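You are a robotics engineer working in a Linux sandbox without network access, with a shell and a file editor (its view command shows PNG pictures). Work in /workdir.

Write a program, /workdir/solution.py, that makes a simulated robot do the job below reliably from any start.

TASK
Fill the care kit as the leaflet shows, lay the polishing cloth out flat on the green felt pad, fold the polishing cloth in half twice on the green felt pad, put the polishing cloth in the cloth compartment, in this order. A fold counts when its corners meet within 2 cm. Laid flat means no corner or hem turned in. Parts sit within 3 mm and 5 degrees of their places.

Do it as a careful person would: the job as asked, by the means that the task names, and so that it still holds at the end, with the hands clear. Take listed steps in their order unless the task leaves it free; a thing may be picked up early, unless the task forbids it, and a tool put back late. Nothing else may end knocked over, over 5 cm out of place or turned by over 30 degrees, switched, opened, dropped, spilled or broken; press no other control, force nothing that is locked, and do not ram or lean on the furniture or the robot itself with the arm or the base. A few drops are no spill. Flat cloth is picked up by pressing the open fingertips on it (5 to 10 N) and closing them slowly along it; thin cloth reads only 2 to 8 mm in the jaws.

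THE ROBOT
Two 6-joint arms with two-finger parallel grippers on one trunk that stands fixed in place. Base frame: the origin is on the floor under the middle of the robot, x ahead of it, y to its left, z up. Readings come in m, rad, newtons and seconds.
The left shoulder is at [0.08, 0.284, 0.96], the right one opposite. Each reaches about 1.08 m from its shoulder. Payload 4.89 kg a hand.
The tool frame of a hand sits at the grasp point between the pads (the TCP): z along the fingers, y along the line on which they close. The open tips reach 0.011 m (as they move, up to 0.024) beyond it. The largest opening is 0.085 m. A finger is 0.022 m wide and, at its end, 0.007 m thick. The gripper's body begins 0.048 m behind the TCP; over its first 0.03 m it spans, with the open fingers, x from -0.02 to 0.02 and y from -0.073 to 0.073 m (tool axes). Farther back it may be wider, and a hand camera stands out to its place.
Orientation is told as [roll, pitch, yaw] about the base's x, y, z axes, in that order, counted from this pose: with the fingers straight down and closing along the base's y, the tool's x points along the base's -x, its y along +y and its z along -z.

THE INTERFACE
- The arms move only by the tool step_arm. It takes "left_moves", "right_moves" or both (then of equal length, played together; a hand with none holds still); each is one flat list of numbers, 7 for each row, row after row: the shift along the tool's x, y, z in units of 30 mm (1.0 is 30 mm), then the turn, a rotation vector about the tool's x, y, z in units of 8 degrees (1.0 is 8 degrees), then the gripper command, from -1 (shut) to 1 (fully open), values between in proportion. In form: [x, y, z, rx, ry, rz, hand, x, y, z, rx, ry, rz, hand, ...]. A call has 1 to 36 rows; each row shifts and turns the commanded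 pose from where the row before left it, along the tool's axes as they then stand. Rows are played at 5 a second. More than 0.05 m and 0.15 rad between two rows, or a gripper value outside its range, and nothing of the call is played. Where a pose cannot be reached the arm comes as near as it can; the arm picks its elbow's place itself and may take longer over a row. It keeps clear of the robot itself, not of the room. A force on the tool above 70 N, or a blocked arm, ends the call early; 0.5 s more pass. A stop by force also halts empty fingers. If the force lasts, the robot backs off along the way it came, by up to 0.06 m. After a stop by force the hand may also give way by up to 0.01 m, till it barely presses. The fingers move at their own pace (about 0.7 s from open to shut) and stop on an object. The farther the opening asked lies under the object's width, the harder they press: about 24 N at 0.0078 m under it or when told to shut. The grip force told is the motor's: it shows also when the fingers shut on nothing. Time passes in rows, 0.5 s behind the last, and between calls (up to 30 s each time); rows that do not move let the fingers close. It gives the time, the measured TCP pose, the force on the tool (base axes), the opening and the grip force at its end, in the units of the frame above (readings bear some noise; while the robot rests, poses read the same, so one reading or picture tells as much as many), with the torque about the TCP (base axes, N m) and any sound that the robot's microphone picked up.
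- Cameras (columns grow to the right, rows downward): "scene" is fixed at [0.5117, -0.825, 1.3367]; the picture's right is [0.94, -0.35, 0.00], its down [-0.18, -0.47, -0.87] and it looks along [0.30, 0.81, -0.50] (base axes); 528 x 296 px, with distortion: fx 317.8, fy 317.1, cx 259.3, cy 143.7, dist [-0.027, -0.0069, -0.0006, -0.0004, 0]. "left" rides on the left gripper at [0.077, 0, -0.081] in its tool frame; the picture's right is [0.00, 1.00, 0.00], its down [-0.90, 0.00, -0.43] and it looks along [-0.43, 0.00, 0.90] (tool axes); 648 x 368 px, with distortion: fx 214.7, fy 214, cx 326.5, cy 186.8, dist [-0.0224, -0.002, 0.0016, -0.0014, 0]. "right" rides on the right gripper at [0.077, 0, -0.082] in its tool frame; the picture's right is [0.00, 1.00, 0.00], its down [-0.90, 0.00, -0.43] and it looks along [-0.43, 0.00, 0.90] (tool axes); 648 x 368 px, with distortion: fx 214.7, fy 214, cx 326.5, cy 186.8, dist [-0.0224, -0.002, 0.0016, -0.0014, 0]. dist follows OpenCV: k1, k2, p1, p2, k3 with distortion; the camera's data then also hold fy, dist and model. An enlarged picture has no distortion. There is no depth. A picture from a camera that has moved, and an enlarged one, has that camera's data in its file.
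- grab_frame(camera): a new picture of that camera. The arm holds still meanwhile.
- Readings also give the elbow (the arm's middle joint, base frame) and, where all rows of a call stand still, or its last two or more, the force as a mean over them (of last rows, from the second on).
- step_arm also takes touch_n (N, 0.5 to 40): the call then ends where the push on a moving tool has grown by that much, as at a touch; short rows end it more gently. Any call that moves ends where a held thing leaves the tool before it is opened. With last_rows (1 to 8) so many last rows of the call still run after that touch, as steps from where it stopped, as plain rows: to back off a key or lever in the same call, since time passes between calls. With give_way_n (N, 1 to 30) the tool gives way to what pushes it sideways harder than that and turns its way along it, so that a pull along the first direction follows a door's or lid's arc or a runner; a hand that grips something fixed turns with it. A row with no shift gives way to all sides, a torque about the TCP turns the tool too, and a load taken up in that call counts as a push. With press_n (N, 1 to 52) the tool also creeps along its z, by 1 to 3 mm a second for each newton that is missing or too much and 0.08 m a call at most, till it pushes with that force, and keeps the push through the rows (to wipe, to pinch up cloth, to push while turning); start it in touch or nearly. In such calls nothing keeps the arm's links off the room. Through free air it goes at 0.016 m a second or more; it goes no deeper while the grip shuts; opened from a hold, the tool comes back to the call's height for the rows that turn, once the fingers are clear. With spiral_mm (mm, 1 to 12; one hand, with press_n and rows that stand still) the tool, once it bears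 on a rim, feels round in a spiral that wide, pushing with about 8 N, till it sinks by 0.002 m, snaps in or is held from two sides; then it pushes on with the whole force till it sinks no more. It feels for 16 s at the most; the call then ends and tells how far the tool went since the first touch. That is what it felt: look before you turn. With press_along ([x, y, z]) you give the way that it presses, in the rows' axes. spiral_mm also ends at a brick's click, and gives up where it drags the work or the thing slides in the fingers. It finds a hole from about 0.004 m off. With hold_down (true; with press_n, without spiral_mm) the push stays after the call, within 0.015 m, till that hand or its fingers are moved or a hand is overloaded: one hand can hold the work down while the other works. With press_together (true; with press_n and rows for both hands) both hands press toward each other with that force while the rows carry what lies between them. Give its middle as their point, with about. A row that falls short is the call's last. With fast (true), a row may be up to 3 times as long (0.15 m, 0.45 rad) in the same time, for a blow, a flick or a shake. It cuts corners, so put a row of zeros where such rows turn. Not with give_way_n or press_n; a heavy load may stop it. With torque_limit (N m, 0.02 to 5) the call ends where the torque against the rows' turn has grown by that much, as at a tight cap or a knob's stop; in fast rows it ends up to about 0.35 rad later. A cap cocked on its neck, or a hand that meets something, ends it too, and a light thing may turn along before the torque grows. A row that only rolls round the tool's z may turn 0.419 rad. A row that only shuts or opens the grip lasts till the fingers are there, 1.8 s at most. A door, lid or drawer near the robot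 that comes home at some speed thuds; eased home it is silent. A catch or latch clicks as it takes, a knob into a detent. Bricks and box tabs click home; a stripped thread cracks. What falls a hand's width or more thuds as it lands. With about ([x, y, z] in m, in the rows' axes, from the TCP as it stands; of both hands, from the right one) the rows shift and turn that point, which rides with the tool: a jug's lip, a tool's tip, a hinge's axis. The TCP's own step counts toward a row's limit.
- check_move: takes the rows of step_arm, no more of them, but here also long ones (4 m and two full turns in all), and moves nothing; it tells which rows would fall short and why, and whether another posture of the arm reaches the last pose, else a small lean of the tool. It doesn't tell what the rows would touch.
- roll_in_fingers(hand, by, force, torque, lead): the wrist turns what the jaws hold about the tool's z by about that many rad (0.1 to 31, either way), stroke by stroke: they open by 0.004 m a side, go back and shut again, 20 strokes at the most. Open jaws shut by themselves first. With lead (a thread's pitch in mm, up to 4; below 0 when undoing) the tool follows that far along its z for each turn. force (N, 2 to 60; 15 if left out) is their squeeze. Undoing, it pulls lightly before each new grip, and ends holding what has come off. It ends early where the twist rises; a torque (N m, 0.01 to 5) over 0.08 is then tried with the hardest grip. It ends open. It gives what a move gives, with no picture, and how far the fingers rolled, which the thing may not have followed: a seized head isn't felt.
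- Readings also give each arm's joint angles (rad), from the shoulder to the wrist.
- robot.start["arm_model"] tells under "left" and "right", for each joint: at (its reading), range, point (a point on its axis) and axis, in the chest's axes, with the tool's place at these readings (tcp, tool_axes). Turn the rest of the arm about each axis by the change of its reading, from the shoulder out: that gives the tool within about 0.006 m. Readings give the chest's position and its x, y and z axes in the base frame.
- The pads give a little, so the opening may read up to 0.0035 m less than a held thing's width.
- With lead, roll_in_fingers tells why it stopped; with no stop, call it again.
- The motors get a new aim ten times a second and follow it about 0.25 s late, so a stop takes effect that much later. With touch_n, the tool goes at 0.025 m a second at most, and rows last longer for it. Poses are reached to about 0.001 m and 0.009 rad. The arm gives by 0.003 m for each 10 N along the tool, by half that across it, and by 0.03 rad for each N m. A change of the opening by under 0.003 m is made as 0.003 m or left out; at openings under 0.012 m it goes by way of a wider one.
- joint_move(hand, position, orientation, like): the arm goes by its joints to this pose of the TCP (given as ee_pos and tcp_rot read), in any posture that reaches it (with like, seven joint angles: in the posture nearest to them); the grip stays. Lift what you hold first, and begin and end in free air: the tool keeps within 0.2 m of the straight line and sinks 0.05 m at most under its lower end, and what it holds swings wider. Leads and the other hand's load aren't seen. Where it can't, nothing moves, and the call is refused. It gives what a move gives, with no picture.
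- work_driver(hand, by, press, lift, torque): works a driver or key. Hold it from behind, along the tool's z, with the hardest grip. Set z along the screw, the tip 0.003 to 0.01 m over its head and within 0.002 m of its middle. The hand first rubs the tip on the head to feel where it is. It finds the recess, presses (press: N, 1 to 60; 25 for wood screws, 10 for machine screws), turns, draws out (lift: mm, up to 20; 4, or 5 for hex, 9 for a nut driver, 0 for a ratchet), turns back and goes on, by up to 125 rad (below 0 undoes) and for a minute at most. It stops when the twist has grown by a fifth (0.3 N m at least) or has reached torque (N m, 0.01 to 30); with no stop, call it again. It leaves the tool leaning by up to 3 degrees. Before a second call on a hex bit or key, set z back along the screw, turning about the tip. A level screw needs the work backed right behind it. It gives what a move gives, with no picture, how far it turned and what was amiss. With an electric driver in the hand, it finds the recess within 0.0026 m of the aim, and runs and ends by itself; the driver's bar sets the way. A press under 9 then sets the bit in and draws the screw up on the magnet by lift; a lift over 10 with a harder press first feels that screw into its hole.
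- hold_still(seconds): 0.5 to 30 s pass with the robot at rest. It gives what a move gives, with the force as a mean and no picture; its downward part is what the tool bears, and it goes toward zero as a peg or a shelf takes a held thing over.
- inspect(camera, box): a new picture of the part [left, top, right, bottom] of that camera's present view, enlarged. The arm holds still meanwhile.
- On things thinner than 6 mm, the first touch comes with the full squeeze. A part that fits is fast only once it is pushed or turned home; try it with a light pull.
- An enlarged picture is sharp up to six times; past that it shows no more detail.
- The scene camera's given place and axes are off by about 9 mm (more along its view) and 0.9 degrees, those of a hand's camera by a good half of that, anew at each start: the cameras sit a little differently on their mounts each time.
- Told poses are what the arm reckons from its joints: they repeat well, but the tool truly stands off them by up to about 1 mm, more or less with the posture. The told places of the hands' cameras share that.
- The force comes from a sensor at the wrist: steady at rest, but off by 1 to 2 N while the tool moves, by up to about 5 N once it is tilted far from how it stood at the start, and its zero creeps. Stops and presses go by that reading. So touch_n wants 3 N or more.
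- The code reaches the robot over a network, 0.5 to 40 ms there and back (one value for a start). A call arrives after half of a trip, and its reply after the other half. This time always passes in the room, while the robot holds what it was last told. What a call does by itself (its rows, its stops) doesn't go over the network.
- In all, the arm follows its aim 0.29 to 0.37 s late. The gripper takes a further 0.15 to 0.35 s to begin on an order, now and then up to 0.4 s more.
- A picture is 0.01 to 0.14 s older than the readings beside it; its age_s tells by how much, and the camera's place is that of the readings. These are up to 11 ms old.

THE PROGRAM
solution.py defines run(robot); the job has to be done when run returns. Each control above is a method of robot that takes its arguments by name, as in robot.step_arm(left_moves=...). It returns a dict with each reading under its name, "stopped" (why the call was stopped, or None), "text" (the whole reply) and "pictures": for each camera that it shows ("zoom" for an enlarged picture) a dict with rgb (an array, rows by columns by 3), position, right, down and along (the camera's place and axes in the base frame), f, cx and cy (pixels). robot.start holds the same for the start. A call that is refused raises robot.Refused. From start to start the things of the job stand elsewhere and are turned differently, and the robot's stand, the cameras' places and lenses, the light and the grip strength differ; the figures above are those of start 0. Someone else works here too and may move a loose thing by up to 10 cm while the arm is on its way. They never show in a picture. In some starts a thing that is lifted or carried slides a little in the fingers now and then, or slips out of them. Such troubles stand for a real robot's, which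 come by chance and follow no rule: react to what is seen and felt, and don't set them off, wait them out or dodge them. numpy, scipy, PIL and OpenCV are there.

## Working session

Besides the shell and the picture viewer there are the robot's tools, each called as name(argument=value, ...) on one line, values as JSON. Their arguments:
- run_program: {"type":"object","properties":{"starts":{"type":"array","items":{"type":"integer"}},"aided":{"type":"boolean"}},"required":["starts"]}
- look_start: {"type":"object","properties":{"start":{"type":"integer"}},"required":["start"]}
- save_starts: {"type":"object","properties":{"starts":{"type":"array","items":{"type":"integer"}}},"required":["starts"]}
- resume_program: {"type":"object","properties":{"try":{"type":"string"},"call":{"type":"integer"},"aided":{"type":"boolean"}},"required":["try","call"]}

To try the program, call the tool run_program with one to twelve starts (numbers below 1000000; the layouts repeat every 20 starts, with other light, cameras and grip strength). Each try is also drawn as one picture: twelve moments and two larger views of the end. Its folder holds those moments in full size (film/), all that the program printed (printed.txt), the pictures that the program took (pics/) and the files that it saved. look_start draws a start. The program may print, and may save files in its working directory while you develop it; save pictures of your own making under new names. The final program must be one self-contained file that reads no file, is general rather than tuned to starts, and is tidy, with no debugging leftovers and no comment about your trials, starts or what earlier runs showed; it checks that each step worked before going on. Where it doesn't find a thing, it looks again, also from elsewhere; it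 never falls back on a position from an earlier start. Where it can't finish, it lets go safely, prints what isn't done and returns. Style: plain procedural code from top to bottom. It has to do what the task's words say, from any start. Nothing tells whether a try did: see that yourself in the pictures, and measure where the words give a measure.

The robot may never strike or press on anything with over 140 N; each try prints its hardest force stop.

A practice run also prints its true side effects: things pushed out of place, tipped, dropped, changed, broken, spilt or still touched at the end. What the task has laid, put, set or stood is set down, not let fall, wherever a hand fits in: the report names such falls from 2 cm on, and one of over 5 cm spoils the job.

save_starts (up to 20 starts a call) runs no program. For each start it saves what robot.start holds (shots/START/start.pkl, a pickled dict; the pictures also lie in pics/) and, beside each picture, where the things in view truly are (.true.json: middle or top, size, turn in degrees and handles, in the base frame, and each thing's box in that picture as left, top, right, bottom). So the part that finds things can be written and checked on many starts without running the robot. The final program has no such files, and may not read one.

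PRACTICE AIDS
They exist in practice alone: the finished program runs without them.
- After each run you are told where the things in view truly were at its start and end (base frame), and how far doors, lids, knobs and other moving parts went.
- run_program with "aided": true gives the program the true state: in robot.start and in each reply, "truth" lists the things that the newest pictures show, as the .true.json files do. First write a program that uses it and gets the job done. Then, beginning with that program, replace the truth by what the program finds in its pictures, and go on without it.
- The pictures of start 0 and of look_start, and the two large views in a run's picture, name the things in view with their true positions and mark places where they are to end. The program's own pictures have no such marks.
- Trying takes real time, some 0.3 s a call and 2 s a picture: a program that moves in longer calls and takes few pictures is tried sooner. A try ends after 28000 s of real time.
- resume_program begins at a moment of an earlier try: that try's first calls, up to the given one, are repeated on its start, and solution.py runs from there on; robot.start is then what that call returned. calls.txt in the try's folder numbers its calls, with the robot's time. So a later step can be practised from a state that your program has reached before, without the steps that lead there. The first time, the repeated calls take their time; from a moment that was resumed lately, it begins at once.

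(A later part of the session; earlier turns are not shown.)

```bash
cd /workdir && cat src/20_vision.py src/30_find.py
```

```text
# ---------------------------------------------------------------- pictures and geometry

# How far a hand camera may sit off its told place (m) and axes (rad).
MOUNT_SPREAD = vec(0.003, 0.003, 0.008, 0.006, 0.006, 0.006)

# Colours as ranges of log(red / green), log(green / blue) and log(brightness), against the table's grey.
TONES = {
    "felt": ((-2.0, -0.13), (-0.1, 0.6), (-1.0, 2.0)),
    "pine": ((-0.04, 0.22), (0.10, 0.50), (0.45, 3.0)),
    "shaded pine": ((-0.04, 0.16), (0.06, 0.52), (-0.1, 3.0)),
    "beech": ((0.06, 0.32), (0.17, 0.48), (0.55, 3.0)),
    "cork": ((0.17, 0.42), (0.27, 0.48), (0.45, 3.0)),
    "lacquer": ((-0.10, 0.185), (0.35, 3.0), (0.3, 3.0)),
    "yellow": ((-0.10, 0.30), (0.43, 3.0), (0.15, 3.0)),
    "brown": ((0.28, 1.00), (0.33, 2.0), (-0.3, 0.80)),
    "red": ((0.50, 2.00), (-0.02, 0.40), (-0.2, 2.0)),
    "black": ((-0.20, 0.25), (-0.20, 0.28), (-4.0, -0.48)),
    "shiny black": ((-0.30, 0.25), (-0.40, 0.12), (-4.0, 0.45)),
    "cloth": ((0.02, 0.45), (0.28, 3.0), (-0.9, 3.0)),
    "cloth on pine": ((-0.05, 0.45), (0.48, 3.0), (-0.9, 3.0)),
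    "table": ((-0.10, 0.12), (-0.10, 0.12), (-0.9, 0.45)),
}

# The colours that may be behind a patch that is burnt out to white.
PALE = ("beech", "cork", "lacquer")


def aimed(pic, mount):
    """The picture with its camera's place and axes corrected by a mount error."""
    axes = np.column_stack([pic["right"], pic["down"], pic["along"]])
    focal = vec(pic["f"], pic.get("fy", pic["f"]))
    return dict(pic, eye=pic["position"] + axes @ mount[:3], focal=focal,
                axes=axes @ Rotation.from_rotvec(mount[3:]).as_matrix())


def distorted(pic, xy):
    k1, k2, p1, p2, k3 = pic.get("dist", (0, 0, 0, 0, 0))
    x, y = xy[..., 0], xy[..., 1]
    r2 = np.minimum(x * x + y * y, 4.0)
    k = 1 + r2 * (k1 + r2 * (k2 + r2 * k3))
    return np.stack([x * k + 2 * p1 * x * y + p2 * (r2 + 2 * x * x),
                     y * k + 2 * p2 * x * y + p1 * (r2 + 2 * y * y)], -1)


def project(pic, points):
    local = (points - pic["eye"]) @ pic["axes"]
    xy = local[..., :2] / np.maximum(local[..., 2:], 1e-3)
    return distorted(pic, xy) * pic["focal"] + (pic["cx"], pic["cy"])


def rays(pic, pixels):
    seen = (np.asarray(pixels, float) - (pic["cx"], pic["cy"])) / pic["focal"]
    xy = seen
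    for _ in range(6):
        xy = xy + seen - distorted(pic, xy)
    return np.concatenate([xy, np.ones_like(xy[..., :1])], -1) @ pic["axes"].T


def on_level(pic, pixels, z):
    """Where the lines of sight through these pixels meet the height z."""
    ray = rays(pic, pixels)
    return pic["eye"] + ray * ((z - pic["eye"][2]) / np.minimum(ray[..., 2], -1e-3))[..., None]


def sample(pic, image, points):
    pixels = project(pic, points).astype(np.float32)
    flat = pixels.reshape(-1, pixels.shape[-2], 2)
    values = cv2.remap(image, flat[..., 0], flat[..., 1], cv2.INTER_LINEAR)
    return values.reshape(pixels.shape[:-1] + image.shape[2:])


def grid(centre, half, z, cell):
    """Points of a level square; rows run along x and columns along y."""
    steps = np.arange(-round(half / cell), round(half / cell) + 1) * cell
    x, y = np.meshgrid(centre[0] + steps, centre[1] + steps, indexing="ij")
    return np.stack([x, y, np.full_like(x, z)], -1)


def box_corners(low, high):
    return np.array([(x, y, z) for x in (low[0], high[0]) for y in (low[1], high[1]) for z in (low[2], high[2])])


def blot(pic, mask, points):
    pixels = np.clip(project(pic, points), -5000, 5000)
    cv2.fillConvexPoly(mask, cv2.convexHull(np.round(pixels).astype(np.int32)), 0)


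def table_grey(pixels):
    """The table's colour as a camera shows it. A warm or cool cast leaves green midway between red and blue."""
    red, green, blue = np.log(pixels).T
    grey = np.median(pixels[np.abs(green - (red + blue) / 2) < 0.08], 0)
    for _ in range(2):
        shares = pixels / grey
        plain = (np.ptp(shares, axis=1) < 0.3 * shares.mean(1)) & (shares[:, 1] < 1.12 * shares[:, 0])
        grey = np.median(pixels[plain], 0)
    return grey


def prepared(pic, hand, q, width):
    """A hand camera's picture, with its colours balanced and a mask of what the fingers leave free."""
    pic = aimed(pic, S["mount"][hand])
    free = np.ones(pic["rgb"].shape[:2], np.float32)
    for low, high in finger_boxes(width):
        for side in (1, -1):
            corners = box_corners(np.subtract(low, 0.003), np.add(high, 0.003)) * (1, side, 1)
            blot(pic, free, q[:3] + corners @ tool_axes(q).T)
    colour = cv2.GaussianBlur(pic["rgb"].astype(np.float32), (0, 0), 0.7) + 4
    light = colour.mean(-1)
    dim = (free > 0) & (light > 30) & (light < 140)
    if hand not in S["grey"]:
        S["grey"][hand] = table_grey(colour[dim])
    relative = np.log(colour / S["grey"][hand])
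    tones = np.dstack([relative[..., 0] - relative[..., 1], relative[..., 1] - relative[..., 2], relative.max(-1)])
    plain = dim & (np.abs(tones[..., :2]).max(-1) < 0.08)
    level = np.median(tones[..., 2][plain]) if plain.mean() > 0.03 else 0.0
    tones[..., 2] -= level
    burnt_out = colour[..., :2] > 250
    tones[..., :2] = np.where(burnt_out, np.maximum(tones[..., :2], (0.08, 0.14)), tones[..., :2])
    lost_red = (burnt_out[..., :1] & ~burnt_out[..., 1:]) * np.float32((0.15, 0, 0))
    balanced = np.exp(relative - level).astype(np.float32)
    return dict(pic, free=free, tones=tones.astype(np.float32), lost_red=lost_red, glare=burnt_out.all(-1),
                balanced=balanced, hand=hand)


def table_shade(pic):
    """How much brighter the table is round each pixel than it is on the whole."""
    hues, light = pic["tones"][::4, ::4, :2], pic["tones"][::4, ::4, 2]
    plain = (np.abs(hues).max(-1) < 0.12) * (np.abs(light - 0.1) < 0.6) * pic["free"][::4, ::4]
    total, share = (ndimage.gaussian_filter(layer, 0.023 * pic["f"]) for layer in (plain * light, plain))
    return cv2.resize(total / (share + 0.02), pic["free"].shape[::-1])


def likeness(pic, tone):
    """For each pixel, from 0 to 1, how well it has this colour."""
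    low, high = np.transpose(TONES[tone])
    tones = pic["tones"] - table_shade(pic)[..., None] * (0, 0, 1) if tone == "black" else pic["tones"]
    inside = np.minimum(tones + pic["lost_red"] - low, high - tones) / (0.06, 0.08, 0.2)
    return np.clip(inside.min(-1) + 0.5, 0.85 * pic["glare"] * (tone in PALE), 1).astype(np.float32)


def mix(pic, red, green, blue):
    return pic["balanced"] @ np.float32((red, green, blue))


def look(hand, at=None, size=None):
    """A picture from a hand; with a point and a size (m), an enlarged one of that place."""
    if at is None:
        pic = S["robot"].grab_frame(camera=hand)["pictures"][hand]
    else:
        q = here(hand)
        axes = tool_axes(q)
        eye, view, lens, (rows, columns, _) = S["camera"][hand]
        camera = dict(lens, position=q[:3] + axes @ eye)
        camera.update(zip(("right", "down", "along"), (axes @ view).T))
        camera = aimed(camera, S["mount"][hand])
        rim = project(camera, at + size / 2 * np.array([heading(a) for a in np.arange(8) * np.pi / 4]))
        low = np.clip(rim.min(0), 0, (columns - 60, rows - 40))
        high = np.clip(rim.max(0), low + (60, 40), (columns, rows))
        pic = S["robot"].inspect(camera=hand, box=[int(v) for v in (*low, *high)])["pictures"]["zoom"]
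    return prepared(pic, hand, here(hand), opening(hand))


def plan_view(pics, tone, centre, half, heights, cell, unseen=0.0, strict=False):
    """Map of where a colour stands at these heights; if strict, in every picture that sees the place."""
    least, total, count = 1.0, 0.0, 0
    for pic in pics:
        image = np.dstack([likeness(pic, tone) * pic["free"], pic["free"]])
        layer = np.mean([sample(pic, image, grid(centre, half, z, cell)) for z in heights], 0)
        seen = layer[..., 1] > 0.45
        share = layer[..., 0] / np.maximum(layer[..., 1], 0.85)
        least, total, count = np.minimum(least, np.where(seen, share, 1)), total + seen * share, count + seen
    mean = total / np.maximum(count, 1)
    return np.where(count > 0, (least + mean) / 2 * (count / len(pics)) ** 0.6 if strict else mean, unseen)


def best_match(plan, centre, cell, size, yaws, border, allowed=None):
    """Where a disc (size: diameter) or rectangle (size: two sides) stands out best on a map."""
    reach = int((np.linalg.norm(size) / 2 + border) / cell) + 2
    local = grid((0, 0), reach * cell, 0, cell)
    best = (-1.0, None, 0.0)
    for yaw in yaws:
        if np.size(size) == 1:
            beyond = np.linalg.norm(local, axis=-1) - size / 2
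        else:
            beyond = (np.abs(local @ turn(yaw))[..., :2] - np.divide(size, 2)).max(-1)
        inside, ring = beyond < 0, (beyond > 0) & (beyond < border)
        kernel = (inside / inside.sum() - ring / ring.sum()).astype(np.float32)
        score = cv2.filter2D(plan.astype(np.float32), -1, kernel, borderType=cv2.BORDER_CONSTANT)
        if allowed is not None:
            score[~allowed] = -1
        index = np.unravel_index(score.argmax(), score.shape)
        if score[index] > best[0]:
            best = (float(score[index]), centre[:2] + (vec(*index) - plan.shape[0] // 2) * cell, yaw)
    return best


def snap(pic, image, points, normals, reach):
    """Along each normal, the offset at which the image falls most steeply, and by how much."""
    offsets = np.linspace(-reach, reach, 41)
    lines = points[:, None] + offsets[None, :, None] * normals[:, None]
    profile = sample(pic, image, lines)
    pixel = np.linalg.norm(points - pic["eye"], axis=1).mean() / pic["focal"][0]
    slope = -ndimage.gaussian_filter1d(profile, max(1.0, 0.7 * pixel / (reach / 20)), order=1, mode="nearest")
    best = np.clip(slope.argmax(1), 1, 39)
    index = np.arange(len(points))
    before, peak, after = slope[index, best - 1], slope[index, best], slope[index, best + 1]
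    fine = np.clip(0.5 * (before - after) / np.minimum(before - 2 * peak + after, -1e-9), -1, 1)
    span = int(np.clip(2.5 * pixel / (reach / 20), 4, 15))
    fall = profile[index, np.maximum(best - span, 0)] - profile[index, np.minimum(best + span, 40)]
    usable = (sample(pic, pic["free"], lines).min(1) > 0.99) & (best > 1) & (best < 39)
    return offsets[best] + fine * reach / 20, np.where(usable, fall, 0.0)


def rectangle_edges(centre, size, z, spacing=0.008, margin=0.004):
    """Points along a level rectangle, with their outward normals."""
    points, normals = [], []
    for k in range(4):
        out, along = heading(k * QUARTER), heading((k + 1) * QUARTER)
        half = size[(k + 1) % 2] / 2 - margin
        for t in np.linspace(-half, half, int(2 * half / spacing) + 2):
            points.append(at_height(centre, z) + out * size[k % 2] / 2 + along * t)
            normals.append(out)
    return np.array(points), np.array(normals)


def circle_edges(centre, diameter, z, count=24):
    normals = np.array([heading(a) for a in np.arange(count) * 2 * np.pi / count])
    return at_height(centre, z) + normals * diameter / 2, normals


def placed(place, points):
    """Points of a thing that stands at place = [x, y, z, yaw], in the base frame."""
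    return place[:3] + points @ turn(place[3]).T


def block_outline(pic, place, size, spacing=0.008):
    """The edges of a block that stand out against the table: its top's far ones and its foot's near ones."""
    points, normals = rectangle_edges((0, 0), size, size[2], spacing)
    facing = ((pic["eye"] - placed(place, points)) * (normals @ turn(place[3]).T)).sum(1) > 0
    points[facing, 2] = 0
    return points, normals


def fit_edges(pics, place, model, reaches, free=(0, 1, 3), mount_too=False):
    """Move a thing's model till its edges lie on those in the pictures.

    model(pic, place) lists (image, points, normals, least fall) in the thing's own frame. With
    mount_too, the camera's mount error is fitted as well. Returns the place and the share of
    the edge points that were met.
    """
    place, free, hand = np.array(place, float), list(free), pics[0]["hand"]
    mount, met = S["mount"][hand], 0.0
    for reach in reaches:
        found, asked = [], 0
        for pic in pics:
            pic = aimed(pic, mount)
            for image, points, normals, least in model(pic, place):
                world, outward = placed(place, points), normals @ turn(place[3]).T
                offset, fall = snap(pic, image, world, outward, reach)
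                good = fall > least
                asked += (good | (sample(pic, pic["free"] * ~pic["glare"], world[None])[0] > 0.99)).sum()
                pixels = project(pic, world + offset[:, None] * outward)
                found.append((pic, points[good], normals[good], pixels[good]))
        if sum(len(f[1]) for f in found) < 8:
            return place, 0.0

        def misfit(x):
            trial = place.copy()
            trial[free] = x[:len(free)]
            out = []
            for pic, points, normals, pixels in found:
                world = placed(trial, points)
                seen = on_level(aimed(pic, x[len(free):] if mount_too else mount), pixels, world[:, 2])
                out.append(((seen - world) * (normals @ turn(trial[3]).T)).sum(1))
            return np.concatenate(out)

        x = np.r_[place[free], mount] if mount_too else place[free]
        prior = np.r_[np.zeros(len(free)), 0.0015 / MOUNT_SPREAD][:len(x)]
        error = misfit(x)
        slopes = np.column_stack([(misfit(x + 1e-4 * e) - error) / 1e-4 for e in np.eye(len(x))])
        change = np.zeros(len(x))
        for scale in np.geomspace(reach, max(reach / 8, 0.0005), 8):
            weight = 1 / (1 + ((error + slopes @ change) / scale) ** 2) ** 2
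            normal = slopes.T @ (slopes * weight[:, None]) + np.diag(prior ** 2 + 1e-6)
            change = -np.linalg.solve(normal, slopes.T @ (weight * error) + prior ** 2 * x)
        x = x + change
        place[free] = x[:len(free)]
        mount = x[len(free):] if mount_too else mount
        met = (np.abs(misfit(x)) < 0.0012).sum() / max(asked, 1)
    S["mount"][hand] = mount
    return place, met


# ---------------------------------------------------------------- the pad, the tray and the parts

PAD_SIZE = (0.346, 0.346, 0.003)
TRAY_SIZE = (0.202, 0.342, 0.034)
TRAY_FLOOR = 0.006
TRAY_PLATE = 0.022
TRAY_WALL = 0.006
COMPARTMENT = vec(0, 0.07, TRAY_FLOOR)
TRAY_BAYS = (((0, 0.07), (0.19, 0.19)), ((0, -0.098), (0.19, 0.134)))
PLAY = 0.002

# The parts in the leaflet's order. size: diameter or sides; shape: heights with the share of that size
# there; shown: the rings of that shape that bear its colour; tone: that colour, and the heights at
# which to look for it; hold: height of the fingertips on the part; width: what the jaws close on;
# for a part on its side, waist: where along its height it is taken; ends: the rings that can be seen then.
STICK = dict(size=0.018, shape=((0, 1), (0.052, 1), (0.062, 0.67)), shown=(0, 1, 2),
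             levels=(0.010, 0.020, 0.030, 0.040, 0.050), hold=0.034, width=0.018, waist=0.031)
< truncated lines 311-357 >
...rmals = block_outline(pic, place, TRAY_SIZE)
    toward = (pic["eye"] - place[:3]) @ turn(place[3]) - points
    side_face = TRAY_SIZE[2] * (toward * normals).sum(1) / toward[:, 2]
    plain = (side_face < 0.0005) | (side_face > 0.012)
    edges = [(wood, points[plain], normals[plain], 0.3)]
    edges += [(-wood, *rectangle_edges(centre, size, TRAY_SIZE[2]), 0.15) for centre, size in TRAY_BAYS]
    for name, centre in POCKETS.items():
        if name not in S["packed"]:
            edges.append((-wood, *outline(np.add(PARTS[name]["size"], PLAY), TRAY_PLATE, centre), 0.09))
    return edges


def find_pad(pic, table):
    """The pad's place, from one picture; its known size tells the table's height."""
    centre, cell = pic["eye"][:2] + (0.2, 0), 0.004
    for _ in range(2):
        plan = plan_view([pic], "felt", centre, 0.6, [table], cell, unseen=0.35)
        score, spot, yaw = best_match(plan, centre, cell, PAD_SIZE[:2], np.radians(range(-30, 31, 3)), 0.03)
        if score < 0.45:
            return None
        place, met = fit_edges([pic], vec(*spot, table, yaw), pad_model, (0.02, 0.01, 0.005), (0, 1, 2, 3))
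        table = place[2]
    return place if met > 0.35 else None


def table_ends(pics, start, way, across, gap):
    """How far the table's top goes on from a point, along lines that lie side by side.

    What hides the top for less than the gap (mm) is taken for a thing that stands on it.
    """
    ahead = np.arange(0.008, 0.6, 0.001)
    lines = start + across[:, None, None] * np.cross(UP, way) + ahead[None, :, None] * way
    ends = []
    for pic in pics:
        seen = sample(pic, pic["free"], lines) > 0.99
        top = seen & (sample(pic, likeness(pic, "table"), lines) > 0.5)
        beyond = ndimage.binary_opening(seen & ~top, np.ones((1, 5)))
        room = ndimage.binary_opening(~top, np.ones((1, gap)), border_value=1)
        edge = (beyond & room)[:, 1:] & top[:, :-1]
        ends += list(ahead[1:][edge.argmax(1)][edge.any(1)])
    return np.median(ends) if len(ends) > 8 else None


def find_tray(pics, near, half):
    """The tray's place near a point. Which end has the pockets is told while they are empty, and then kept."""
    cell, z = 0.003, S["table"] + TRAY_SIZE[2]
    plan = plan_view(pics, "pine", near, half + 0.22, [z], cell, unseen=0.4)
    allowed = np.abs(grid((0, 0), half + 0.22, 0, cell)).max(-1) < half
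    score, spot, yaw = best_match(plan, near, cell, TRAY_SIZE[:2], np.radians(range(-45, 46, 3)), 0.02, allowed)
    first = S["tray"] is None
    yaws = [yaw, yaw + np.pi] if first else [S["tray"][3] + wrap(yaw - S["tray"][3], np.pi)]
    fits = [fit_edges(pics, vec(*spot, S["table"], yaw), tray_model, (0.016, 0.008, 0.004, 0.003),
                      (0, 1, 2, 3) if first else (0, 1, 3)) for yaw in yaws]
    place, met = max(fits, key=lambda fit: fit[1])
    place[2] = S["table"]
    return place if score > 0.15 and met > (0.3 if first else 0.5) else None


def part_rings(name, rings=None, margin=0.0):
    """Points round a part at close heights, in its own frame, with their outward normals."""
    part = PARTS[name]
    heights, shares = np.transpose([part["shape"][k] for k in rings] if rings else part["shape"])
    levels = np.unique(np.r_[heights, np.arange(heights[0], heights[-1], 0.006)])
    found = [outline(np.multiply(part["size"], np.interp(z, heights, shares)) + 2 * margin, z) for z in levels]
    return np.concatenate([f[0] for f in found]), np.concatenate([f[1] for f in found])


def part_points(name, place, margin=0.0):
    return placed(place, part_rings(name, margin=margin)[0])


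def without(pics, shapes):
    """The pictures with these convex things masked out."""
    pics = [dict(pic, free=pic["free"].copy()) for pic in pics]
    for pic in pics:
        for points in shapes:
            blot(pic, pic["free"], points)
    return pics


def tray_points(margin=0.0):
    half = np.divide(TRAY_SIZE, 2) + margin
    return placed(S["tray"], box_corners((-half[0], -half[1], 0), (half[0], half[1], TRAY_SIZE[2])))


def foot_height(spot):
    on_pad = np.abs((at_height(spot, 0) - S["pad"][:3]) @ turn(S["pad"][3]))[:2].max() < PAD_SIZE[0] / 2
    return S["table"] + on_pad * PAD_SIZE[2]


def ground_height(points):
    """The height of the table or of the tray under these points."""
    local = ((points - S["tray"][:3]) @ turn(S["tray"][3]))[..., :2]
    height = TRAY_SIZE[2] * (np.abs(local) < np.divide(TRAY_SIZE[:2], 2)).all(-1)
    for (centre, size), floor in zip(TRAY_BAYS, (TRAY_FLOOR, TRAY_PLATE)):
        height = np.where((np.abs(local - centre) < np.divide(size, 2)).all(-1), floor, height)
    return S["table"] + height


def on_bench(points):
    """Which points lie on the part of the table where loose parts can be; the leaflet is behind the tray."""
    x, y = points[..., 0], points[..., 1]
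    depth = np.where(y < S["tray"][1] - TRAY_SIZE[1] / 2 - 0.02, 0.16, TRAY_SIZE[0] / 2)
    return (x > S["edge"]) & (x < S["tray"][0] + depth) & (y > S["end"]) & (y < S["pad"][1] + 0.05)


def match_part(pics, name, centre, half, cell=0.002, foot=None):
    """The best place near a point for an upright part, and how well it stands out. In the tray, give its foot's height."""
    part = PARTS[name]
    span = half + np.max(part["size"])
    slim = np.max(part["size"]) < 0.02
    heights = (foot or S["table"]) + vec(*part["levels"])
    tone = part["tone"].replace("black", "shiny black") if foot else part["tone"]
    plan = plan_view(pics, tone, centre, span, heights, cell, strict=slim)
    cells = grid(centre, span, 0, cell)
    allowed = (np.abs(cells[..., :2] - centre[:2]).max(-1) <= half) & on_bench(cells)
    yaws = [0.0] if np.size(part["size"]) == 1 else np.radians(range(-90, 90, 6))
    score, spot, yaw = best_match(plan, centre, cell, part["size"], yaws, 0.008, allowed)
    return score, None if spot is None else vec(*spot, foot or foot_height(spot), yaw)


def part_model(name):
    points, normals = part_rings(name, PARTS[name]["shown"])

    def model(pic, place):
        pixels = project(pic, placed(place, points))
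        hull = ConvexHull(pixels).equations
        depth = -(pixels @ hull[:, :2].T + hull[:, 2]).max(1)
        on_outline = depth < 0.0002 * pic["focal"][0] / np.linalg.norm(place[:3] - pic["eye"])
        return [(mix(pic, *EDGE_MIX[PARTS[name]["tone"]]), points[on_outline], normals[on_outline], 0.15)]
    return model


def fit_part(pic, name, place):
    """An upright part's place by its outline, which is tried at several distances from the camera."""
    free = (0, 1) if np.size(PARTS[name]["size"]) == 1 else (0, 1, 3)
    away = np.r_[unit(place[:2] - pic["eye"][:2]), 0, 0]
    fits = [fit_edges([pic], place + by * away, part_model(name), (0.006, 0.003, 0.002), free)
            for by in (0, -0.008, 0.008, -0.016, 0.016)]
    return max(fits, key=lambda fit: fit[1])


def pocket_place(name):
    return vec(*placed(S["tray"], vec(*POCKETS[name], TRAY_FLOOR)), S["tray"][3])


def packed_shapes(margin=0.003):
    return [part_points(name, pocket_place(name), margin) for name in S["packed"]]


def loose_shapes(but=None, margin=0.003):
    return [part_points(name, place, margin) for name, place in S["loose"].items() if name != but]


def other_things(name):
    """What to mask out when looking for a part; for a black one also the shadows round the others' feet."""
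    shapes = [tray_points(0.003)] + packed_shapes() + loose_shapes(name)
    if PARTS[name]["tone"] == "black":
        wide = [tray_points(0.012)] + loose_shapes(name, 0.012)
        shapes += [points[points[:, 2] < points[:, 2].min() + 0.005] for points in wide]
    return shapes


def spot_parts(pics, centre, half):
    """Note where the loose parts stand, the large ones first so that they are not taken for small ones."""
    S["loose"] = {}
    for name in sorted(PARTS, key=lambda name: -np.max(PARTS[name]["size"])):
        if name not in S["packed"]:
            score, place = match_part(without(pics, other_things(name)), name, centre, half)
            if score > LEAST_MATCH[PARTS[name]["tone"]]:
                S["loose"][name] = place


def parts_unmoved(pic):
    """Refine the places of the loose parts in a picture. False if one of them has gone from its place."""
    unmoved = True
    for name, place in S["loose"].items():
        masked = without([pic], other_things(name))[0]
        if sample(masked, masked["free"], part_points(name, place)[None]).mean() > 0.6:
            score, found = match_part([masked], name, place, 0.03, 0.001)
            if score > 0.8 * LEAST_MATCH[PARTS[name]["tone"]]:
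                S["loose"][name] = found
            else:
                unmoved = False
    return unmoved


def match_lying(pics, name, centre, half):
    """The best place near a point for a part that lies on its side, and how well it stands out there."""
    part, cell = PARTS[name], 0.002
    cells = grid(centre, half, S["table"] + part["size"] / 2, cell)
    wide, long = int((part["size"] + 0.02) / cell), int((part["size"] + height_of(name) + 0.02) / cell)
    shown, count = 0.0, 0
    for pic in pics:
        seen = (sample(pic, pic["free"], cells) > 0.99) & on_bench(cells)
        plan = sample(pic, mix(pic, *EDGE_MIX[part["tone"]]), cells)
        ground = np.max([ndimage.grey_opening(np.where(seen, plan, unseen), size)
                         for size, unseen in (((wide, wide), 9), ((1, long), -9), ((long, 1), -9))], 0)
        shown, count = shown + seen * np.clip((plan - ground) / 0.6, 0, 1), count + seen
    score, spot, yaw = best_match(ndimage.grey_closing(shown / np.maximum(count, 1), 5), centre, cell,
                                  (height_of(name), part["size"]), np.radians(range(0, 180, 6)), 0.008)
    return score, vec(*spot, foot_height(spot), yaw)


def lying_edges(name):
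    """Points and normals of a lying part's flanks and of the upper halves of its rings; x is toward its top."""
    heights, shares = np.transpose(PARTS[name]["shape"])
    radius, ends = PARTS[name]["size"] / 2, PARTS[name].get("ends", range(len(heights)))
    edges = [((x, side * radius * np.interp(x, heights, shares), 0), (0, side, 0))
             for x in np.arange(heights[ends[0]] + 0.002, heights[-1], 0.002) for side in (1, -1)]
    edges += [((heights[k], radius * shares[k] * np.sin(a), radius * shares[k] * np.cos(a)),
               (-1 if k == ends[0] else 1, 0, 0)) for k in ends for a in np.linspace(-1.2, 1.2, 9)]
    points, normals = np.swapaxes(edges, 0, 1)
    return points + (-heights[-1] / 2, 0, radius), normals


def seam_depth(pic, name, place):
    """How dark the line is at which a lying part's lid should begin."""
    if "seam" not in PARTS[name]:
        return 0.0
    radius, seam = PARTS[name]["size"] / 2, PARTS[name]["seam"] - height_of(name) / 2
    lines = np.array([[(seam + x, radius * np.sin(a), radius * (1 + np.cos(a))) for x in np.linspace(-0.002, 0.002, 21)]
                      for a in np.linspace(-1.2, 1.2, 15)])
    profile = np.median(sample(pic, pic["tones"], placed(place, lines))[..., 2], 0)
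    return (ndimage.grey_closing(profile, 11) - profile).max()


def fit_lying(pic, name, place):
    """A lying part's place, with the yaw toward its top, and the share of its edges that were met.

    Edges that are much fainter than its flanks are taken for those of its shadow.
    """
    image, (points, normals) = mix(pic, *EDGE_MIX[PARTS[name]["tone"]]), lying_edges(name)

    def fit(start, least, reaches):
        return fit_edges([pic], start, lambda *_: [(image, points, normals, least)], reaches)

    fits = []
    for yaw in (place[3], place[3] + np.pi):
        rough = fit(vec(*place[:3], yaw), 0.15, (0.008, 0.005, 0.003))[0]
        falls = snap(pic, image, placed(rough, points), normals @ turn(rough[3]).T, 0.002)[1]
        least = np.clip(0.7 * np.median(falls), 0.15, 0.35)
        fits += [fit(rough + np.r_[by * heading(rough[3]), 0], least, (0.002, 0.002)) for by in np.linspace(-0.018, 0.018, 13)]
    place, met = max(fits, key=lambda found: found[1] + seam_depth(pic, name, found[0]))
    tone = PARTS[name]["tone"].replace("black", "shiny black")
    coloured = sample(pic, likeness(pic, tone), placed(place, points - 0.0015 * normals)[None]).mean()
    return place, met * (coloured > 0.08)


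def silhouette(pic, points):
    outside = np.ones_like(pic["free"])
    blot(pic, outside, points)
    return outside == 0


def known_places(but):
    places = {name: pocket_place(name) for name in S["packed"]}
    return places | {name: place for name, place in S["loose"].items() if name != but}


def foreign(pic, name):
    """Which pixels have this part's colour, or show neither the table, the pad, the tray nor a flat part's top."""
    def has(tone):
        return likeness(pic, tone) > 0.5

    known = (has("table") & ~has("black") | has("felt")) & ~silhouette(pic, tray_points(-0.003))
    known |= has("shaded pine") & silhouette(pic, tray_points(0.003))
    if name != "wax brush":
        known &= ~has(PARTS[name]["tone"]) | pic["glare"]
    for other, place in known_places(name).items():
        if other in FLAT_PARTS:
            known |= has(PARTS[other]["tone"]) & silhouette(pic, part_points(other, place, 0.003))
    pixel = (pic["eye"][2] - S["table"]) / pic["f"]
    gap = np.ones((int(0.006 / pixel) + 1,) * 2)
    labels, _ = ndimage.label(ndimage.binary_opening(known, gap))
    return (labels == 0) | (np.bincount(labels.ravel()) * pixel ** 2 < 0.8 * np.min(PARTS[name]["size"]) ** 2)[labels]


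def stray_lump(pics, name, centre, half, cell):
    """Points that fill the largest space which no picture shows to be empty and no known part takes up."""
    cells = np.array([grid(centre, half, S["table"] + z, cell) for z in np.arange(0.002, 0.11, cell)])
    solid, views = on_bench(cells) & (cells[..., 2] > ground_height(cells)), 0
    tall = [part_points(other, place, 0.003) for other, place in known_places(name).items() if other not in FLAT_PARTS]
    for pic in without(pics, tall):
        layers = np.dstack([pic["free"], foreign(pic, name), silhouette(pic, tray_points())])
        free, strange, before_tray = np.moveaxis(sample(pic, layers, cells), -1, 0)
        sight = cells - pic["eye"]
        behind = pic["eye"] + sight * (S["table"] - pic["eye"][2]) / sight[..., 2:]
        seen = (free > 0.99) & (on_bench(behind - (0.01, 0.01, 0)) | (before_tray > 0.5))
        solid &= ~seen | (strange > 0.5)
        views += seen
    labels, _ = ndimage.label(ndimage.binary_opening(solid & (views > 1), np.ones((round(0.008 / cell) + 1,) * 3)))
    sizes = np.bincount(labels.ravel())
    sizes[0] = 0
    if sizes.max() * cell ** 3 < 3e-6:
        return np.zeros((0, 3))
    middle = cells[labels == sizes.argmax()].mean(0)
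    close = np.linalg.norm(cells - middle, axis=-1) < max(height_of(name), np.max(PARTS[name]["size"]))
    return cells[close & (sizes > 0.15 * sizes.max())[labels]]
```

```bash
cd /workdir && cat src/35_survey.py src/40_kit.py
```

```text
# ---------------------------------------------------------------- getting to know the bench

TOUCH_GAP = 0.0016


class Stuck(Exception):
    """The job cannot go on."""


def view_pose(hand, place, x, y, z, yaw=0.0, lean=0.0):
    return reachable(hand, placed(place, vec(x, y, z)), place[3] + yaw, lean * heading(place[3])[:2])


def look_down(hand, spot, height, size):
    """An enlarged picture of a place from straight above it, with the fingers shut."""
    move(hand, reachable(hand, vec(spot[0] + 0.1 * (0.3 - height), spot[1], S["table"] + height)), step=0.048, width=0)
    return look(hand, spot, size)


def park(hand):
    """Take a hand up and off to its own side."""
    q = here(hand)
    high = max(q[2], S["table"] + 0.2)
    side = S["pad"][1] + (0.36 if hand == "left" else -0.5)
    rest = pose(vec(S["edge"], side, S["table"] + 0.25))
    if not move(hand, reachable(hand, at_height(q, high), q[3]), rest, step=0.048):
        move(hand, rest, step=0.048)


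def sight_pad():
    pic = prepared(S["robot"].start["pictures"]["left"], "left", here("left"), opening("left"))
    for y, lean in ((0.2, (0, 0)), (0.3, (0.3, -0.3)), (0.4, (0.3, 0.3))):
        pad = find_pad(pic, 0.75)
        if pad is not None:
            return pad
        move("left", pose(vec(0.65, y, 1.1), 0, lean), width=0)
        S["grey"].clear()
        pic = look("left")
    raise Stuck("the felt pad was not found")


def feel_table():
    """The table's height, from a touch on the pad."""
    spot = placed(S["pad"], vec(-0.06, 0.05, 0))
    move("left", pose(spot + 0.04 * UP), step=0.048)
    move("left", pose(spot - 0.05 * UP), step=0.005, touch_n=3)
    if not touched():
        raise Stuck("the felt pad is not where it was seen")
    return here("left")[2] - PAD_SIZE[2] - TOUCH_GAP


def sight_tray(near):
    """The tray's place, seen from above a point or else from both sides of it."""
    for aside in (0.0, -0.15, 0.15):
        move("right", view_pose("right", vec(*near[:2], S["table"], 0), -0.15, aside, 0.24, 0, -0.1), step=0.048)
        tray = find_tray([look("right")], near, 0.25)
        if tray is not None:
            return tray
    raise Stuck("the tray was not found")


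def bench_middle():
    return S["tray"][:3] + (-0.08, -0.05, 0)


def overview(aside=0.0):
    """Three pictures of the table's front part, from which the loose parts are placed.

    Pictures from aside are also taken from farther forward, where they show the foot of the tray's wall.
    """
    pics = []
    tray = vec(*S["tray"][:3], 0)
    for y in sorted((0.08, -0.08, -0.24), key=lambda y: abs(tray[1] + y - here("right")[1])):
        q = view_pose("right", tray, 1.8 * abs(aside) - 0.15, y + aside, 0.22, 3 * aside, -0.2 - 2.5 * abs(aside))
        move("right", q, step=0.048, width=0)
        pics.append(look("right"))
    if S["end"] is None:
        start = vec(S["edge"] + 0.12, tray[1] - 0.18, S["table"])
        end = table_ends(pics, start, vec(0, -1, 0), np.linspace(-0.1, 0.1, 21), 90)
        S["end"] = start[1] - (end or 0.4)
    spot_parts(pics, bench_middle(), 0.45)
    return pics


def look_closely(spot, aside=(0, 0)):
    """An enlarged picture of a place on the bench, with the right hand's camera above it or off to a side."""
    move("right", reachable("right", at_height(spot, S["table"] + 0.145) + (0.077 + aside[0], aside[1], 0)),
         step=0.048, width=0)
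    return look("right", spot[:3], 0.2)


def sight_lying(pics, name):
    """The place of a part that has fallen on its side, or None.

    What looks like it is seen again from right above, where an upright part cannot pass for a lying one.
    """
    pics = without(pics, other_things(name))
    for _ in range(3):
        score, place = match_lying(pics, name, bench_middle(), 0.45)
        if score < 0.22:
            break
        pics = without(pics, [placed(place, lying_edges(name)[0])])
        for _ in range(2):
            pic = without([look_closely(place)], other_things(name))[0]
            place, met = fit_lying(pic, name, match_lying([pic], name, place, 0.08)[1])
            score, upright = match_part([pic], name, place, 0.05)
            if score > 0.1 and fit_part(pic, name, upright)[1] > max(met, 0.85):
                S["loose"][name] = upright
                return None
            if met < 0.55:
                break
            if met > 0.6 and apart(place, pic["eye"]) < 0.025:
                return place
    return None


def calibrate(pics, place, model, reaches):
    """Fit a thing's place and the camera's mount error together, from new first guesses till the edges are met."""
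    hand, fits = pics[0]["hand"], []
    for shift in [np.zeros(3)] + [0.014 * heading(k * QUARTER / 2) for k in range(8)]:
        S["mount"][hand] = np.zeros(6)
        fits.append((*fit_edges(pics, place + (*shift, 0), model, reaches, mount_too=True), S["mount"][hand]))
        if fits[-1][1] > 0.75:
            break
    place, _, S["mount"][hand] = max(fits, key=lambda fit: fit[1])
    return place


def survey():
    """Find the pad, the table and the tray, and with them how the hand cameras truly sit."""
    S.update(packed=[], loose={}, tray=None, end=None)
    S["pad"] = sight_pad()
    move("left", view_pose("left", S["pad"], -0.06, 0, 0.24), step=0.048, width=0)
    S["grey"].clear()
    pics = {"left": [look("left")], "right": []}
    again = find_pad(pics["left"][0], S["pad"][2])
    S["pad"] = S["pad"] if again is None else again
    S["pad"][2] = S["table"] = feel_table()
    move("left", shifted(here("left"), 0.1 * UP), step=0.048)
    S["grip"]["right"] = 0
    S["tray"] = sight_tray(S["pad"][:3] + (0.05, -0.4, 0))
    for left, right in (((-0.04, 0.02, 0.22, 1.4), (-0.03, -0.10, 0.13, 1.4)),
                        ((-0.08, 0.10, 0.12, 0, 0.5), (-0.06, -0.08, 0.24, 0, 0.45)),
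                        ((-0.04, 0.00, 0.22, -1.5), (-0.03, -0.13, 0.13, -1.4))):
        follow({"left": [view_pose("left", S["pad"], *left)], "right": [view_pose("right", S["tray"], *right)]}, 0.048)
        for hand in HANDS:
            pics[hand].append(look(hand))
    S["pad"] = calibrate(pics["left"], S["pad"], pad_model, (0.035, 0.016, 0.008, 0.004))
    S["tray"] = calibrate(pics["right"], S["tray"], tray_model, (0.016, 0.008, 0.004, 0.003))
    rim = placed(S["pad"], vec(-PAD_SIZE[0] / 2, 0, 0))
    corrected = [aimed(pic, S["mount"]["left"]) for pic in pics["left"]]
    margin = table_ends(corrected, rim, vec(-1, 0, 0), np.linspace(-0.15, 0.15, 31), 10)
    if margin is None:
        raise Stuck("the table's front edge was not found")
    S["edge"] = rim[0] - margin
    park("left")


# ---------------------------------------------------------------- filling the kit

CAMERA_BOX = ((0.02, 0.0, -0.14), (0.10, 0.035, -0.09))
WRIST_BOX = ((-0.04, 0.0, -0.25), (0.04, 0.04, -0.10))
HOVER = 0.118
POCKET_DEPTH = TRAY_PLATE - TRAY_FLOOR
SIDE_STEPS = (0.0, 0.06, -0.06)

# Where a pocket is felt for, in steps along the pads (the way in which a part can slide) and across them.
PROBE_STEP = 0.0015
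PROBES = ((0, 0), (1, 0), (-1, 0), (0, 1), (0, -1), (1, 1), (-1, -1), (1, -1), (-1, 1),
          (2, 0), (-2, 0), (0, 2), (0, -2), (3, 0), (-3, 0), (4, 0), (-4, 0))


def tray_rims():
    """Points on the tops of the tray's walls and of its divider."""
    rims = [rectangle_edges((0, 0), np.subtract(TRAY_SIZE[:2], 2 * inset), z, 0.004, 0)[0]
            for inset in (0, TRAY_WALL) for z in (TRAY_SIZE[2], TRAY_SIZE[2] - 0.006)]
    divider = [(x, y, TRAY_SIZE[2]) for x in np.arange(-0.096, 0.097, 0.004) for y in (-0.031, -0.025)]
    return placed(S["tray"], np.concatenate(rims + [divider]))


def obstacles(but=None):
    return np.concatenate([tray_rims()] + packed_shapes(0) + loose_shapes(but, 0))


def clearance(q, width, points, more=()):
    """The least gap between these points and the hand."""
    local = (points[np.linalg.norm(points[:, :2] - q[:2], axis=1) < 0.13] - q[:3]) @ tool_axes(q)
    local[:, 1] = np.abs(local[:, 1])
    gap = 0.05
    for low, high in (*finger_boxes(width), CAMERA_BOX, *more):
        out = np.maximum(low - local, local - high)
        gap = (np.linalg.norm(np.maximum(out, 0), axis=1) + np.minimum(out.max(1), 0)).min(initial=gap)
    return gap


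def grasp_pose(name, place, grasp):
    """The hand's pose on a part that stands at a place. It leans only in the plane of the pads."""
    yaw = place[3] + grasp["turn"]
    height = PARTS[name]["hold"] + 0.011 * abs(np.sin(grasp["lean"])) - tip_shortfall(grasp["width"])
    return pose(place[:3] + grasp["along"] * heading(yaw) + height * UP, yaw, grasp["lean"] * heading(yaw)[:2])


def within_reach(q):
    outward = arm_plane("right", q[:3])
    return abs(q[3] - outward) < 2.9 and all(stretch("right", shifted(q, z * UP)) < LONGEST_STRETCH for z in (0, 0.1))


def plan_grasp(name):
    """The grasp, and the turns of the part at both ends, that leave the fingers the most room."""
    part, place, goal, near = PARTS[name], S["loose"][name], pocket_place(name), obstacles(but=name)
    if np.size(part["size"]) == 1:
        kinds = [dict(turn=0.0, along=0.0, width=part["width"])]
        starts, ends = np.radians(range(-130, 131, 10)), goal[3] + np.radians(range(-100, 101, 5))
    else:
        kinds = [dict(turn=0.0, along=a, width=part["size"][1]) for a in (0, -0.012, 0.012, -0.022, 0.022)]
        kinds += [dict(turn=QUARTER, along=0.0, width=part["size"][0])]
        starts, ends = wrap(place[3], np.pi) + np.pi * vec(-1, 0, 1), goal[3] + np.pi * vec(-1, 0)
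    options = []
    for kind in kinds:
        for end in ends:
            for lean in np.arange(0, 0.45, 0.03) * np.sign(np.cos(end + kind["turn"] - arm_plane("right", goal[:3]))):
                grasp = dict(kind, lean=lean, end=end - goal[3])
                q = grasp_pose(name, vec(*goal[:3], end), grasp)
                if within_reach(q) and abs(q[3]) < 2:
                    room = clearance(q, kind["width"] + 0.005, near)
                    worth = min(room, 0.004) - 0.0004 * abs(q[3]) - 0.004 * abs(lean) - 0.05 * abs(kind["along"])
                    options.append((worth - 0.003 * (kind["width"] > 0.07), room, grasp))
                    break
    best = None
    for worth, room, grasp in sorted(options, key=lambda option: -option[0])[:8]:
        for start in starts:
            for spare in (0.02, 0.012):
                trial = dict(grasp, start=start, open=min(grasp["width"] + spare, WIDEST))
                q = grasp_pose(name, vec(*place[:3], start), trial)
                if within_reach(q):
                    gap = clearance(q, trial["open"], near)
                    total = worth + min(gap, 0.008) + 0.1 * spare - 0.0005 * abs(start - goal[3] - grasp["end"])
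                    if best is None or total > best[0]:
                        best = (total, dict(trial, room=min(room, gap)))


def start_place(name, grasp):
    place = S["loose"][name]
    is_round = np.size(PARTS[name]["size"]) == 1
    return vec(*place[:3], grasp["start"] + (0 if is_round else wrap(place[3] - grasp["start"], np.pi)))


def rise(hand, z):
    q = here(hand)
    if q[2] < z - 0.005:
        move(hand, shifted(q, (z - q[2]) * UP))


def pick_part(name, insist):
    """Take hold of a part. Returns the grasp, or None if things were not where they had been seen.

    To insist is to go on although a neighbour is not recognised.
    """
    grasp = plan_grasp(name)
    for _ in range(3):
        if grasp is None:
            return None
        seen = S["loose"][name]
        q = grasp_pose(name, start_place(name, grasp), grasp)
        move("right", shifted(q, (S["table"] + HOVER - q[2]) * UP), step=0.048, width=grasp["open"])
        pic = look("right", seen[:3] + 0.03 * UP, 0.24)
        if not parts_unmoved(pic) and not insist:
            return None
        S["loose"][name], met = fit_part(without([pic], loose_shapes(but=name))[0], name, S["loose"][name])
        if met < 0.55:
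            return None
        q = grasp_pose(name, start_place(name, grasp), grasp)
        if apart(seen, S["loose"][name]) < 0.012 and \
                clearance(q, grasp["open"], obstacles(but=name)) > min(grasp["room"], 0.004) - 0.002:
            break
        grasp = plan_grasp(name)
    else:
        return None
    clear = shifted(q, (height_of(name) - PARTS[name]["hold"] + 0.012) * UP)
    move("right", clear)
    move("right", q, step=0.005, touch_n=5)
    if S["now"]["stopped"]:
        return None
    settle("right", q)
    set_grip(["right"], 0)
    if not holds_part(grasp):
        set_grip(["right"], grasp["open"])
        return None
    return grasp


def held_place(name, grasp):
    """Where the part in the right hand is, going by the hand's pose."""
    q = here("right")
    yaw = q[3] - grasp["turn"]
    return vec(*(q[:3] - grasp_pose(name, vec(0, 0, 0, yaw), grasp)[:3]), yaw)


def holds_part(grasp):
    return abs(opening("right") - grasp["width"] + 0.001) < 0.004


def seat_pose(name, grasp):
    return grasp_pose(name, pocket_place(name) + (0, 0, 0, grasp["end"]), grasp)


def carry(name, q, load, lowest):
    """Bring the held part over a pose, just so high that its box (in the tool's axes) clears what is on the way.

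    lowest is the fingertips' height with that box on the table. Returns whether the part is still held.
    """
    start, width, near = here("right"), opening("right"), obstacles(but=name)
    unseen = [height_of(other) for other in PARTS if other not in (name, *S["packed"], *S["loose"])]
    for z in lowest + np.arange(max([TRAY_SIZE[2], *unseen]) + 0.007, 0.12, 0.003):
        a, b = at_level(start, max(z, start[2])), at_level(q, z)
        if min(clearance(a + (b - a) * k, width, near, [load]) for k in np.linspace(0.1, 0.9, 25)) > 0.006:
            break
    if all(move("right", p, step=step) and opening("right") > width - 0.003 for p, step in ((a, 0.02), (b, 0.03))):
        return True
    set_grip(["right"], 0)
    return False


def carry_part(name, grasp, q):
    """Carry an upright part, with room for it to slide down in the jaws."""
    part = PARTS[name]
    half = np.max(part["size"]) / 2 + abs(grasp["along"])
    slide = height_of(name) - part["hold"]
    sag = min(slide, 0.022) - 0.005 if holds_part(grasp) else slide
    load = ((-half, 0, -0.03), (half, half, part["hold"] + sag + half * abs(grasp["lean"])))
    return carry(name, q, load, grasp_pose(name, vec(0, 0, S["table"] + sag, 0), grasp)[2])


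def track_tray(pic, hidden=()):
    """Follow the tray, which lies loose, in a picture. False if it is no longer close to its place."""
    masked = without([pic], packed_shapes() + loose_shapes() + list(hidden))
    fits = [fit_edges(masked, S["tray"], tray_model, reaches) for reaches in ((0.003, 0.002), (0.008, 0.004, 0.002))]
    place, met = max(fits, key=lambda fit: fit[1])
    if met > 0.6:
        S["tray"] = place
    return met > 0.6


def lower_onto(q):
    """Go straight down on a pose till the hand or its load touches. Returns how far short of it that is."""
    start = shifted(q, (here("right")[2] - q[2]) * UP)
    move("right", start, step=0.02)
    settle("right", start)
    move("right", shifted(q, -0.003 * UP), step=0.003, touch_n=4)
    return here("right")[2] - q[2]


def seat_part(name, grasp, probes):
    """Lower the held part into its pocket; where it lands on the rim, try again close by."""
    seat = seat_pose(name, grasp)
    for along, across in probes:
        short = lower_onto(shifted(seat, PROBE_STEP * turn(seat[3]) @ vec(along, across, 0)))
        if 0.003 < short < 0.8 * POCKET_DEPTH:
            move("right", shifted(here("right"), -(short + 0.002) * UP), step=0.003, touch_n=9)
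        if not holds_part(grasp) or short > POCKET_DEPTH + 0.005:
            return False
        if here("right")[2] - seat[2] < 0.6 * POCKET_DEPTH:
            return True
        move("right", shifted(here("right"), 0.005 * UP))
    return False


def pack_part(name, grasp, probes):
    """Take the held part to its pocket. If it slides in the jaws or will not go in, set it down where it stood."""
    back = here("right")
    del S["loose"][name]
    if carry_part(name, grasp, seat_pose(name, grasp)):
        in_hand = part_points(name, held_place(name, grasp), 0.006)
        if track_tray(look("right", pocket_place(name)[:3], 0.26), [in_hand]) and seat_part(name, grasp, probes):
            S["packed"].append(name)
    if name not in S["packed"] and opening("right") > 0.005:
        if apart(here("right"), back) < 0.005 or carry_part(name, grasp, back):
            lower_onto(back)
    set_grip(["right"], grasp["width"] + 0.005)
    return name in S["packed"]


def standing_place():
    """Where a fallen part is stood up: on the pad, so near the table's edge that a level hand has room."""
    return vec(S["edge"] + 0.06, S["pad"][1] - 0.11, pad_top(), 0)


def lying_grasp(name, place, width):
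    """The hand's pose on a lying part, slanted toward the part's foot, and the pose in which the part stands."""
    part, near = PARTS[name], obstacles(but=name)
    waist = place[:3] + (part["waist"] - height_of(name) / 2) * heading(place[3]) + part["size"] / 2 * UP
    outward = arm_plane("right", waist)
    yaw = outward + np.clip(wrap(place[3] - outward), -2.85, 2.85)
    options = []
    for slant in np.arange(-0.1, 0.55, 0.05):
        deepest = (part["size"] / 2 - 0.002 - 0.011 * abs(np.sin(slant))) / np.cos(slant)
        past_axis = min(0.008 + tip_shortfall(part["size"]), deepest)
        q = advanced(pose(waist, yaw, -slant * heading(yaw)[:2]), past_axis)
        upright = advanced(pose(standing_place()[:3] + part["waist"] * UP, 0, (QUARTER - slant, 0)), past_axis)
        if within_reach(q):
            options.append((min(clearance(q, width, near, [WRIST_BOX]), 0.004) + 0.004 * slant, q, upright))
    return max(options, key=lambda option: option[0])[1:] if options else None


def stand_up(name, place):
    """Take a part that lies on its side and set it upright. Returns whether that was done."""
    size, high = PARTS[name]["size"], S["table"] + 0.14
    poses = lying_grasp(name, place, size + 0.016)
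    if poses is None:
        return False
    q, upright = poses
    move("right", at_level(advanced(q, -0.06), high - 0.02), advanced(q, -0.06), width=size + 0.016)
    move("right", q, step=0.005, touch_n=5)
    if here("right")[2] < q[2] + 0.004:
        set_grip(["right"], 0)
    held = abs(opening("right") - size) < 0.005 and \
        move("right", at_level(q, high), pose(at_height(upright, high)), shifted(upright, 0.035 * UP), step=0.03)
    if held:
        lower_onto(upright)
    set_grip(["right"], size + 0.016)
    clear = advanced(here("right"), -0.05)
    move("right", clear, at_level(clear, high), pose(at_height(clear, high)))
    return held


def view_tray(y):
    """A picture from above a point on the tray's middle line, with the tray's place brought up to date."""
    for _ in range(2):
        pic = look_down("right", placed(S["tray"], vec(0, y, TRAY_PLATE)), 0.19, 0.34)
        if track_tray(pic):
            break
        S["tray"] = sight_tray(S["tray"][:3])
    return pic


def in_pocket(pic, name):
    place = pocket_place(name)
    hiding = [part_points(other, pocket_place(other), 0.002) for other in S["packed"]
              if other != name and height_of(other) > height_of(name) - 0.005]
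    return match_part(without([pic], hiding), name, place, 0.008, 0.001, place[2])[0] > 0.16


def empty_pockets():
    """The parts that are not in their pockets, seen from up to three sides."""
    missing = list(PARTS)
    for y in (-0.1, -0.05, -0.15):
        if missing:
            pic = view_tray(y)
            missing = [name for name in missing if not in_pocket(pic, name)]
    return missing


def sight_stray(pics, name):
    """Points that fill a part which has come to lie on the tray or to lean on something; none if it is not seen."""
    lump = stray_lump(pics + [view_tray(y) for y in (-0.12, 0, 0.12)], name, bench_middle(), 0.36, 0.004)
    if len(lump):
        middle = lump.mean(0)
        pics = [look_closely(middle, aside) for aside in ((0, 0.18), (-0.1, 0), (0, -0.18), (0, 0))]
        lump = stray_lump(pics, name, middle, 0.07, 0.002)
    return lump


def stray_grasp(name, lump):
    """The pose and the opening with which the jaws reach well down a lump's sides, where it has the part's width."""
    middle, size, deepest = lump.mean(0), np.min(PARTS[name]["size"]), 0.034 if name in FLAT_PARTS else 0.018
    ground = grid(middle, 0.075, 0, 0.003).reshape(-1, 3)
    near = np.concatenate([obstacles(but=name), ground + np.outer(ground_height(ground), UP)])
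    options = []
    for yaw in np.radians(range(-90, 90, 10)):
        local = (lump - middle) @ turn(yaw)
        for along in np.ptp(local[:, 0]) * vec(0, -0.2, 0.2):
            between = local[np.abs(local[:, 0] - along) < 0.011]
            if len(between) < 0.1 * len(local):
                continue
            low, high = np.percentile(between[:, 1], (1, 99))
            centre = middle + turn(yaw) @ vec(along, (low + high) / 2, between[:, 2].mean())
            misfit = abs(high - low - size)
            width = min(size + misfit + 0.01, WIDEST)
            for depth in np.arange(deepest, -0.01, -0.002):
                q = reachable("right", centre - (depth + tip_shortfall(size)) * UP, yaw)
                if min(clearance(q, size, near), clearance(q, width, near)) > 0.001:
                    options.append((0.5 * min(depth, deepest - 0.006) - misfit - 0.2 * abs(along), q, width))
                    break
    return max(options, key=lambda option: option[0])[1:] if options else None


def fetch_stray(name, lump):
    """Take a part however it lies and set it down on the pad, where there is room. Returns whether it was moved."""
    grasp = stray_grasp(name, lump)
    if grasp is None:
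        return False
    q, width = grasp
    move("right", advanced(q, (q[2] - S["table"] - 0.145)), advanced(q, -0.05), width=width)
    move("right", q, step=0.005, touch_n=5)
    if here("right")[2] < q[2] + 0.006:
        set_grip(["right"], 0)
    held = S["grip"]["right"] == 0 and opening("right") > 0.012
    if held:
        half, hang = np.linalg.norm((lump - q[:3])[:, :2], axis=1).max(), q[2] - lump[:, 2].min() + 0.015
        goal = pose(placed(S["pad"], vec(-0.07, -0.09, 0.008)), q[3], q[4:])
        if carry(name, goal, ((-half, 0, -0.03), (half, half, hang)), S["table"] + hang):
            lower_onto(goal)
    set_grip(["right"], width)
    rise("right", S["table"] + 0.145)
    return held


def search_for(name, misses):
    """Look over the bench anew for a part that may have been moved or may have fallen, and get it upright."""
    S["tray"] = sight_tray(S["tray"][:3])
    pics = overview(SIDE_STEPS[misses % 3])
    fallen = sight_lying(pics, name) if "waist" in PARTS[name] else None
    if fallen is not None and stand_up(name, fallen):
        S["loose"][name] = standing_place()
    elif name not in S["loose"] or misses > 1:
        lump = sight_stray(pics, name)
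        return len(lump) > 0 and fetch_stray(name, lump)
    return False


def find_and_pack(name):
    misses = 0
    for attempt in range(8):
        if (attempt or name not in S["loose"]) and search_for(name, misses):
            misses = 0
            continue
        grasp = pick_part(name, attempt > 1) if name in S["loose"] else None
        misses = 0 if grasp else misses + 1
        done = grasp and pack_part(name, grasp, PROBES if attempt > 1 else PROBES[:9])
        rise("right", S["table"] + HOVER)
        if done:
            return
    raise Stuck(f"the {name} could not be packed")


def fill_kit():
    for aside in SIDE_STEPS:
        overview(aside)
        if len(S["loose"]) == len(PARTS):
            break
    missing = list(PARTS)
    for _ in range(2):
        for name in missing:
            find_and_pack(name)
        missing = empty_pockets()
        if not missing:
            return
        S["packed"] = [name for name in PARTS if name not in missing]
    raise Stuck(f"the {missing[0]} does not stay in its pocket")
```

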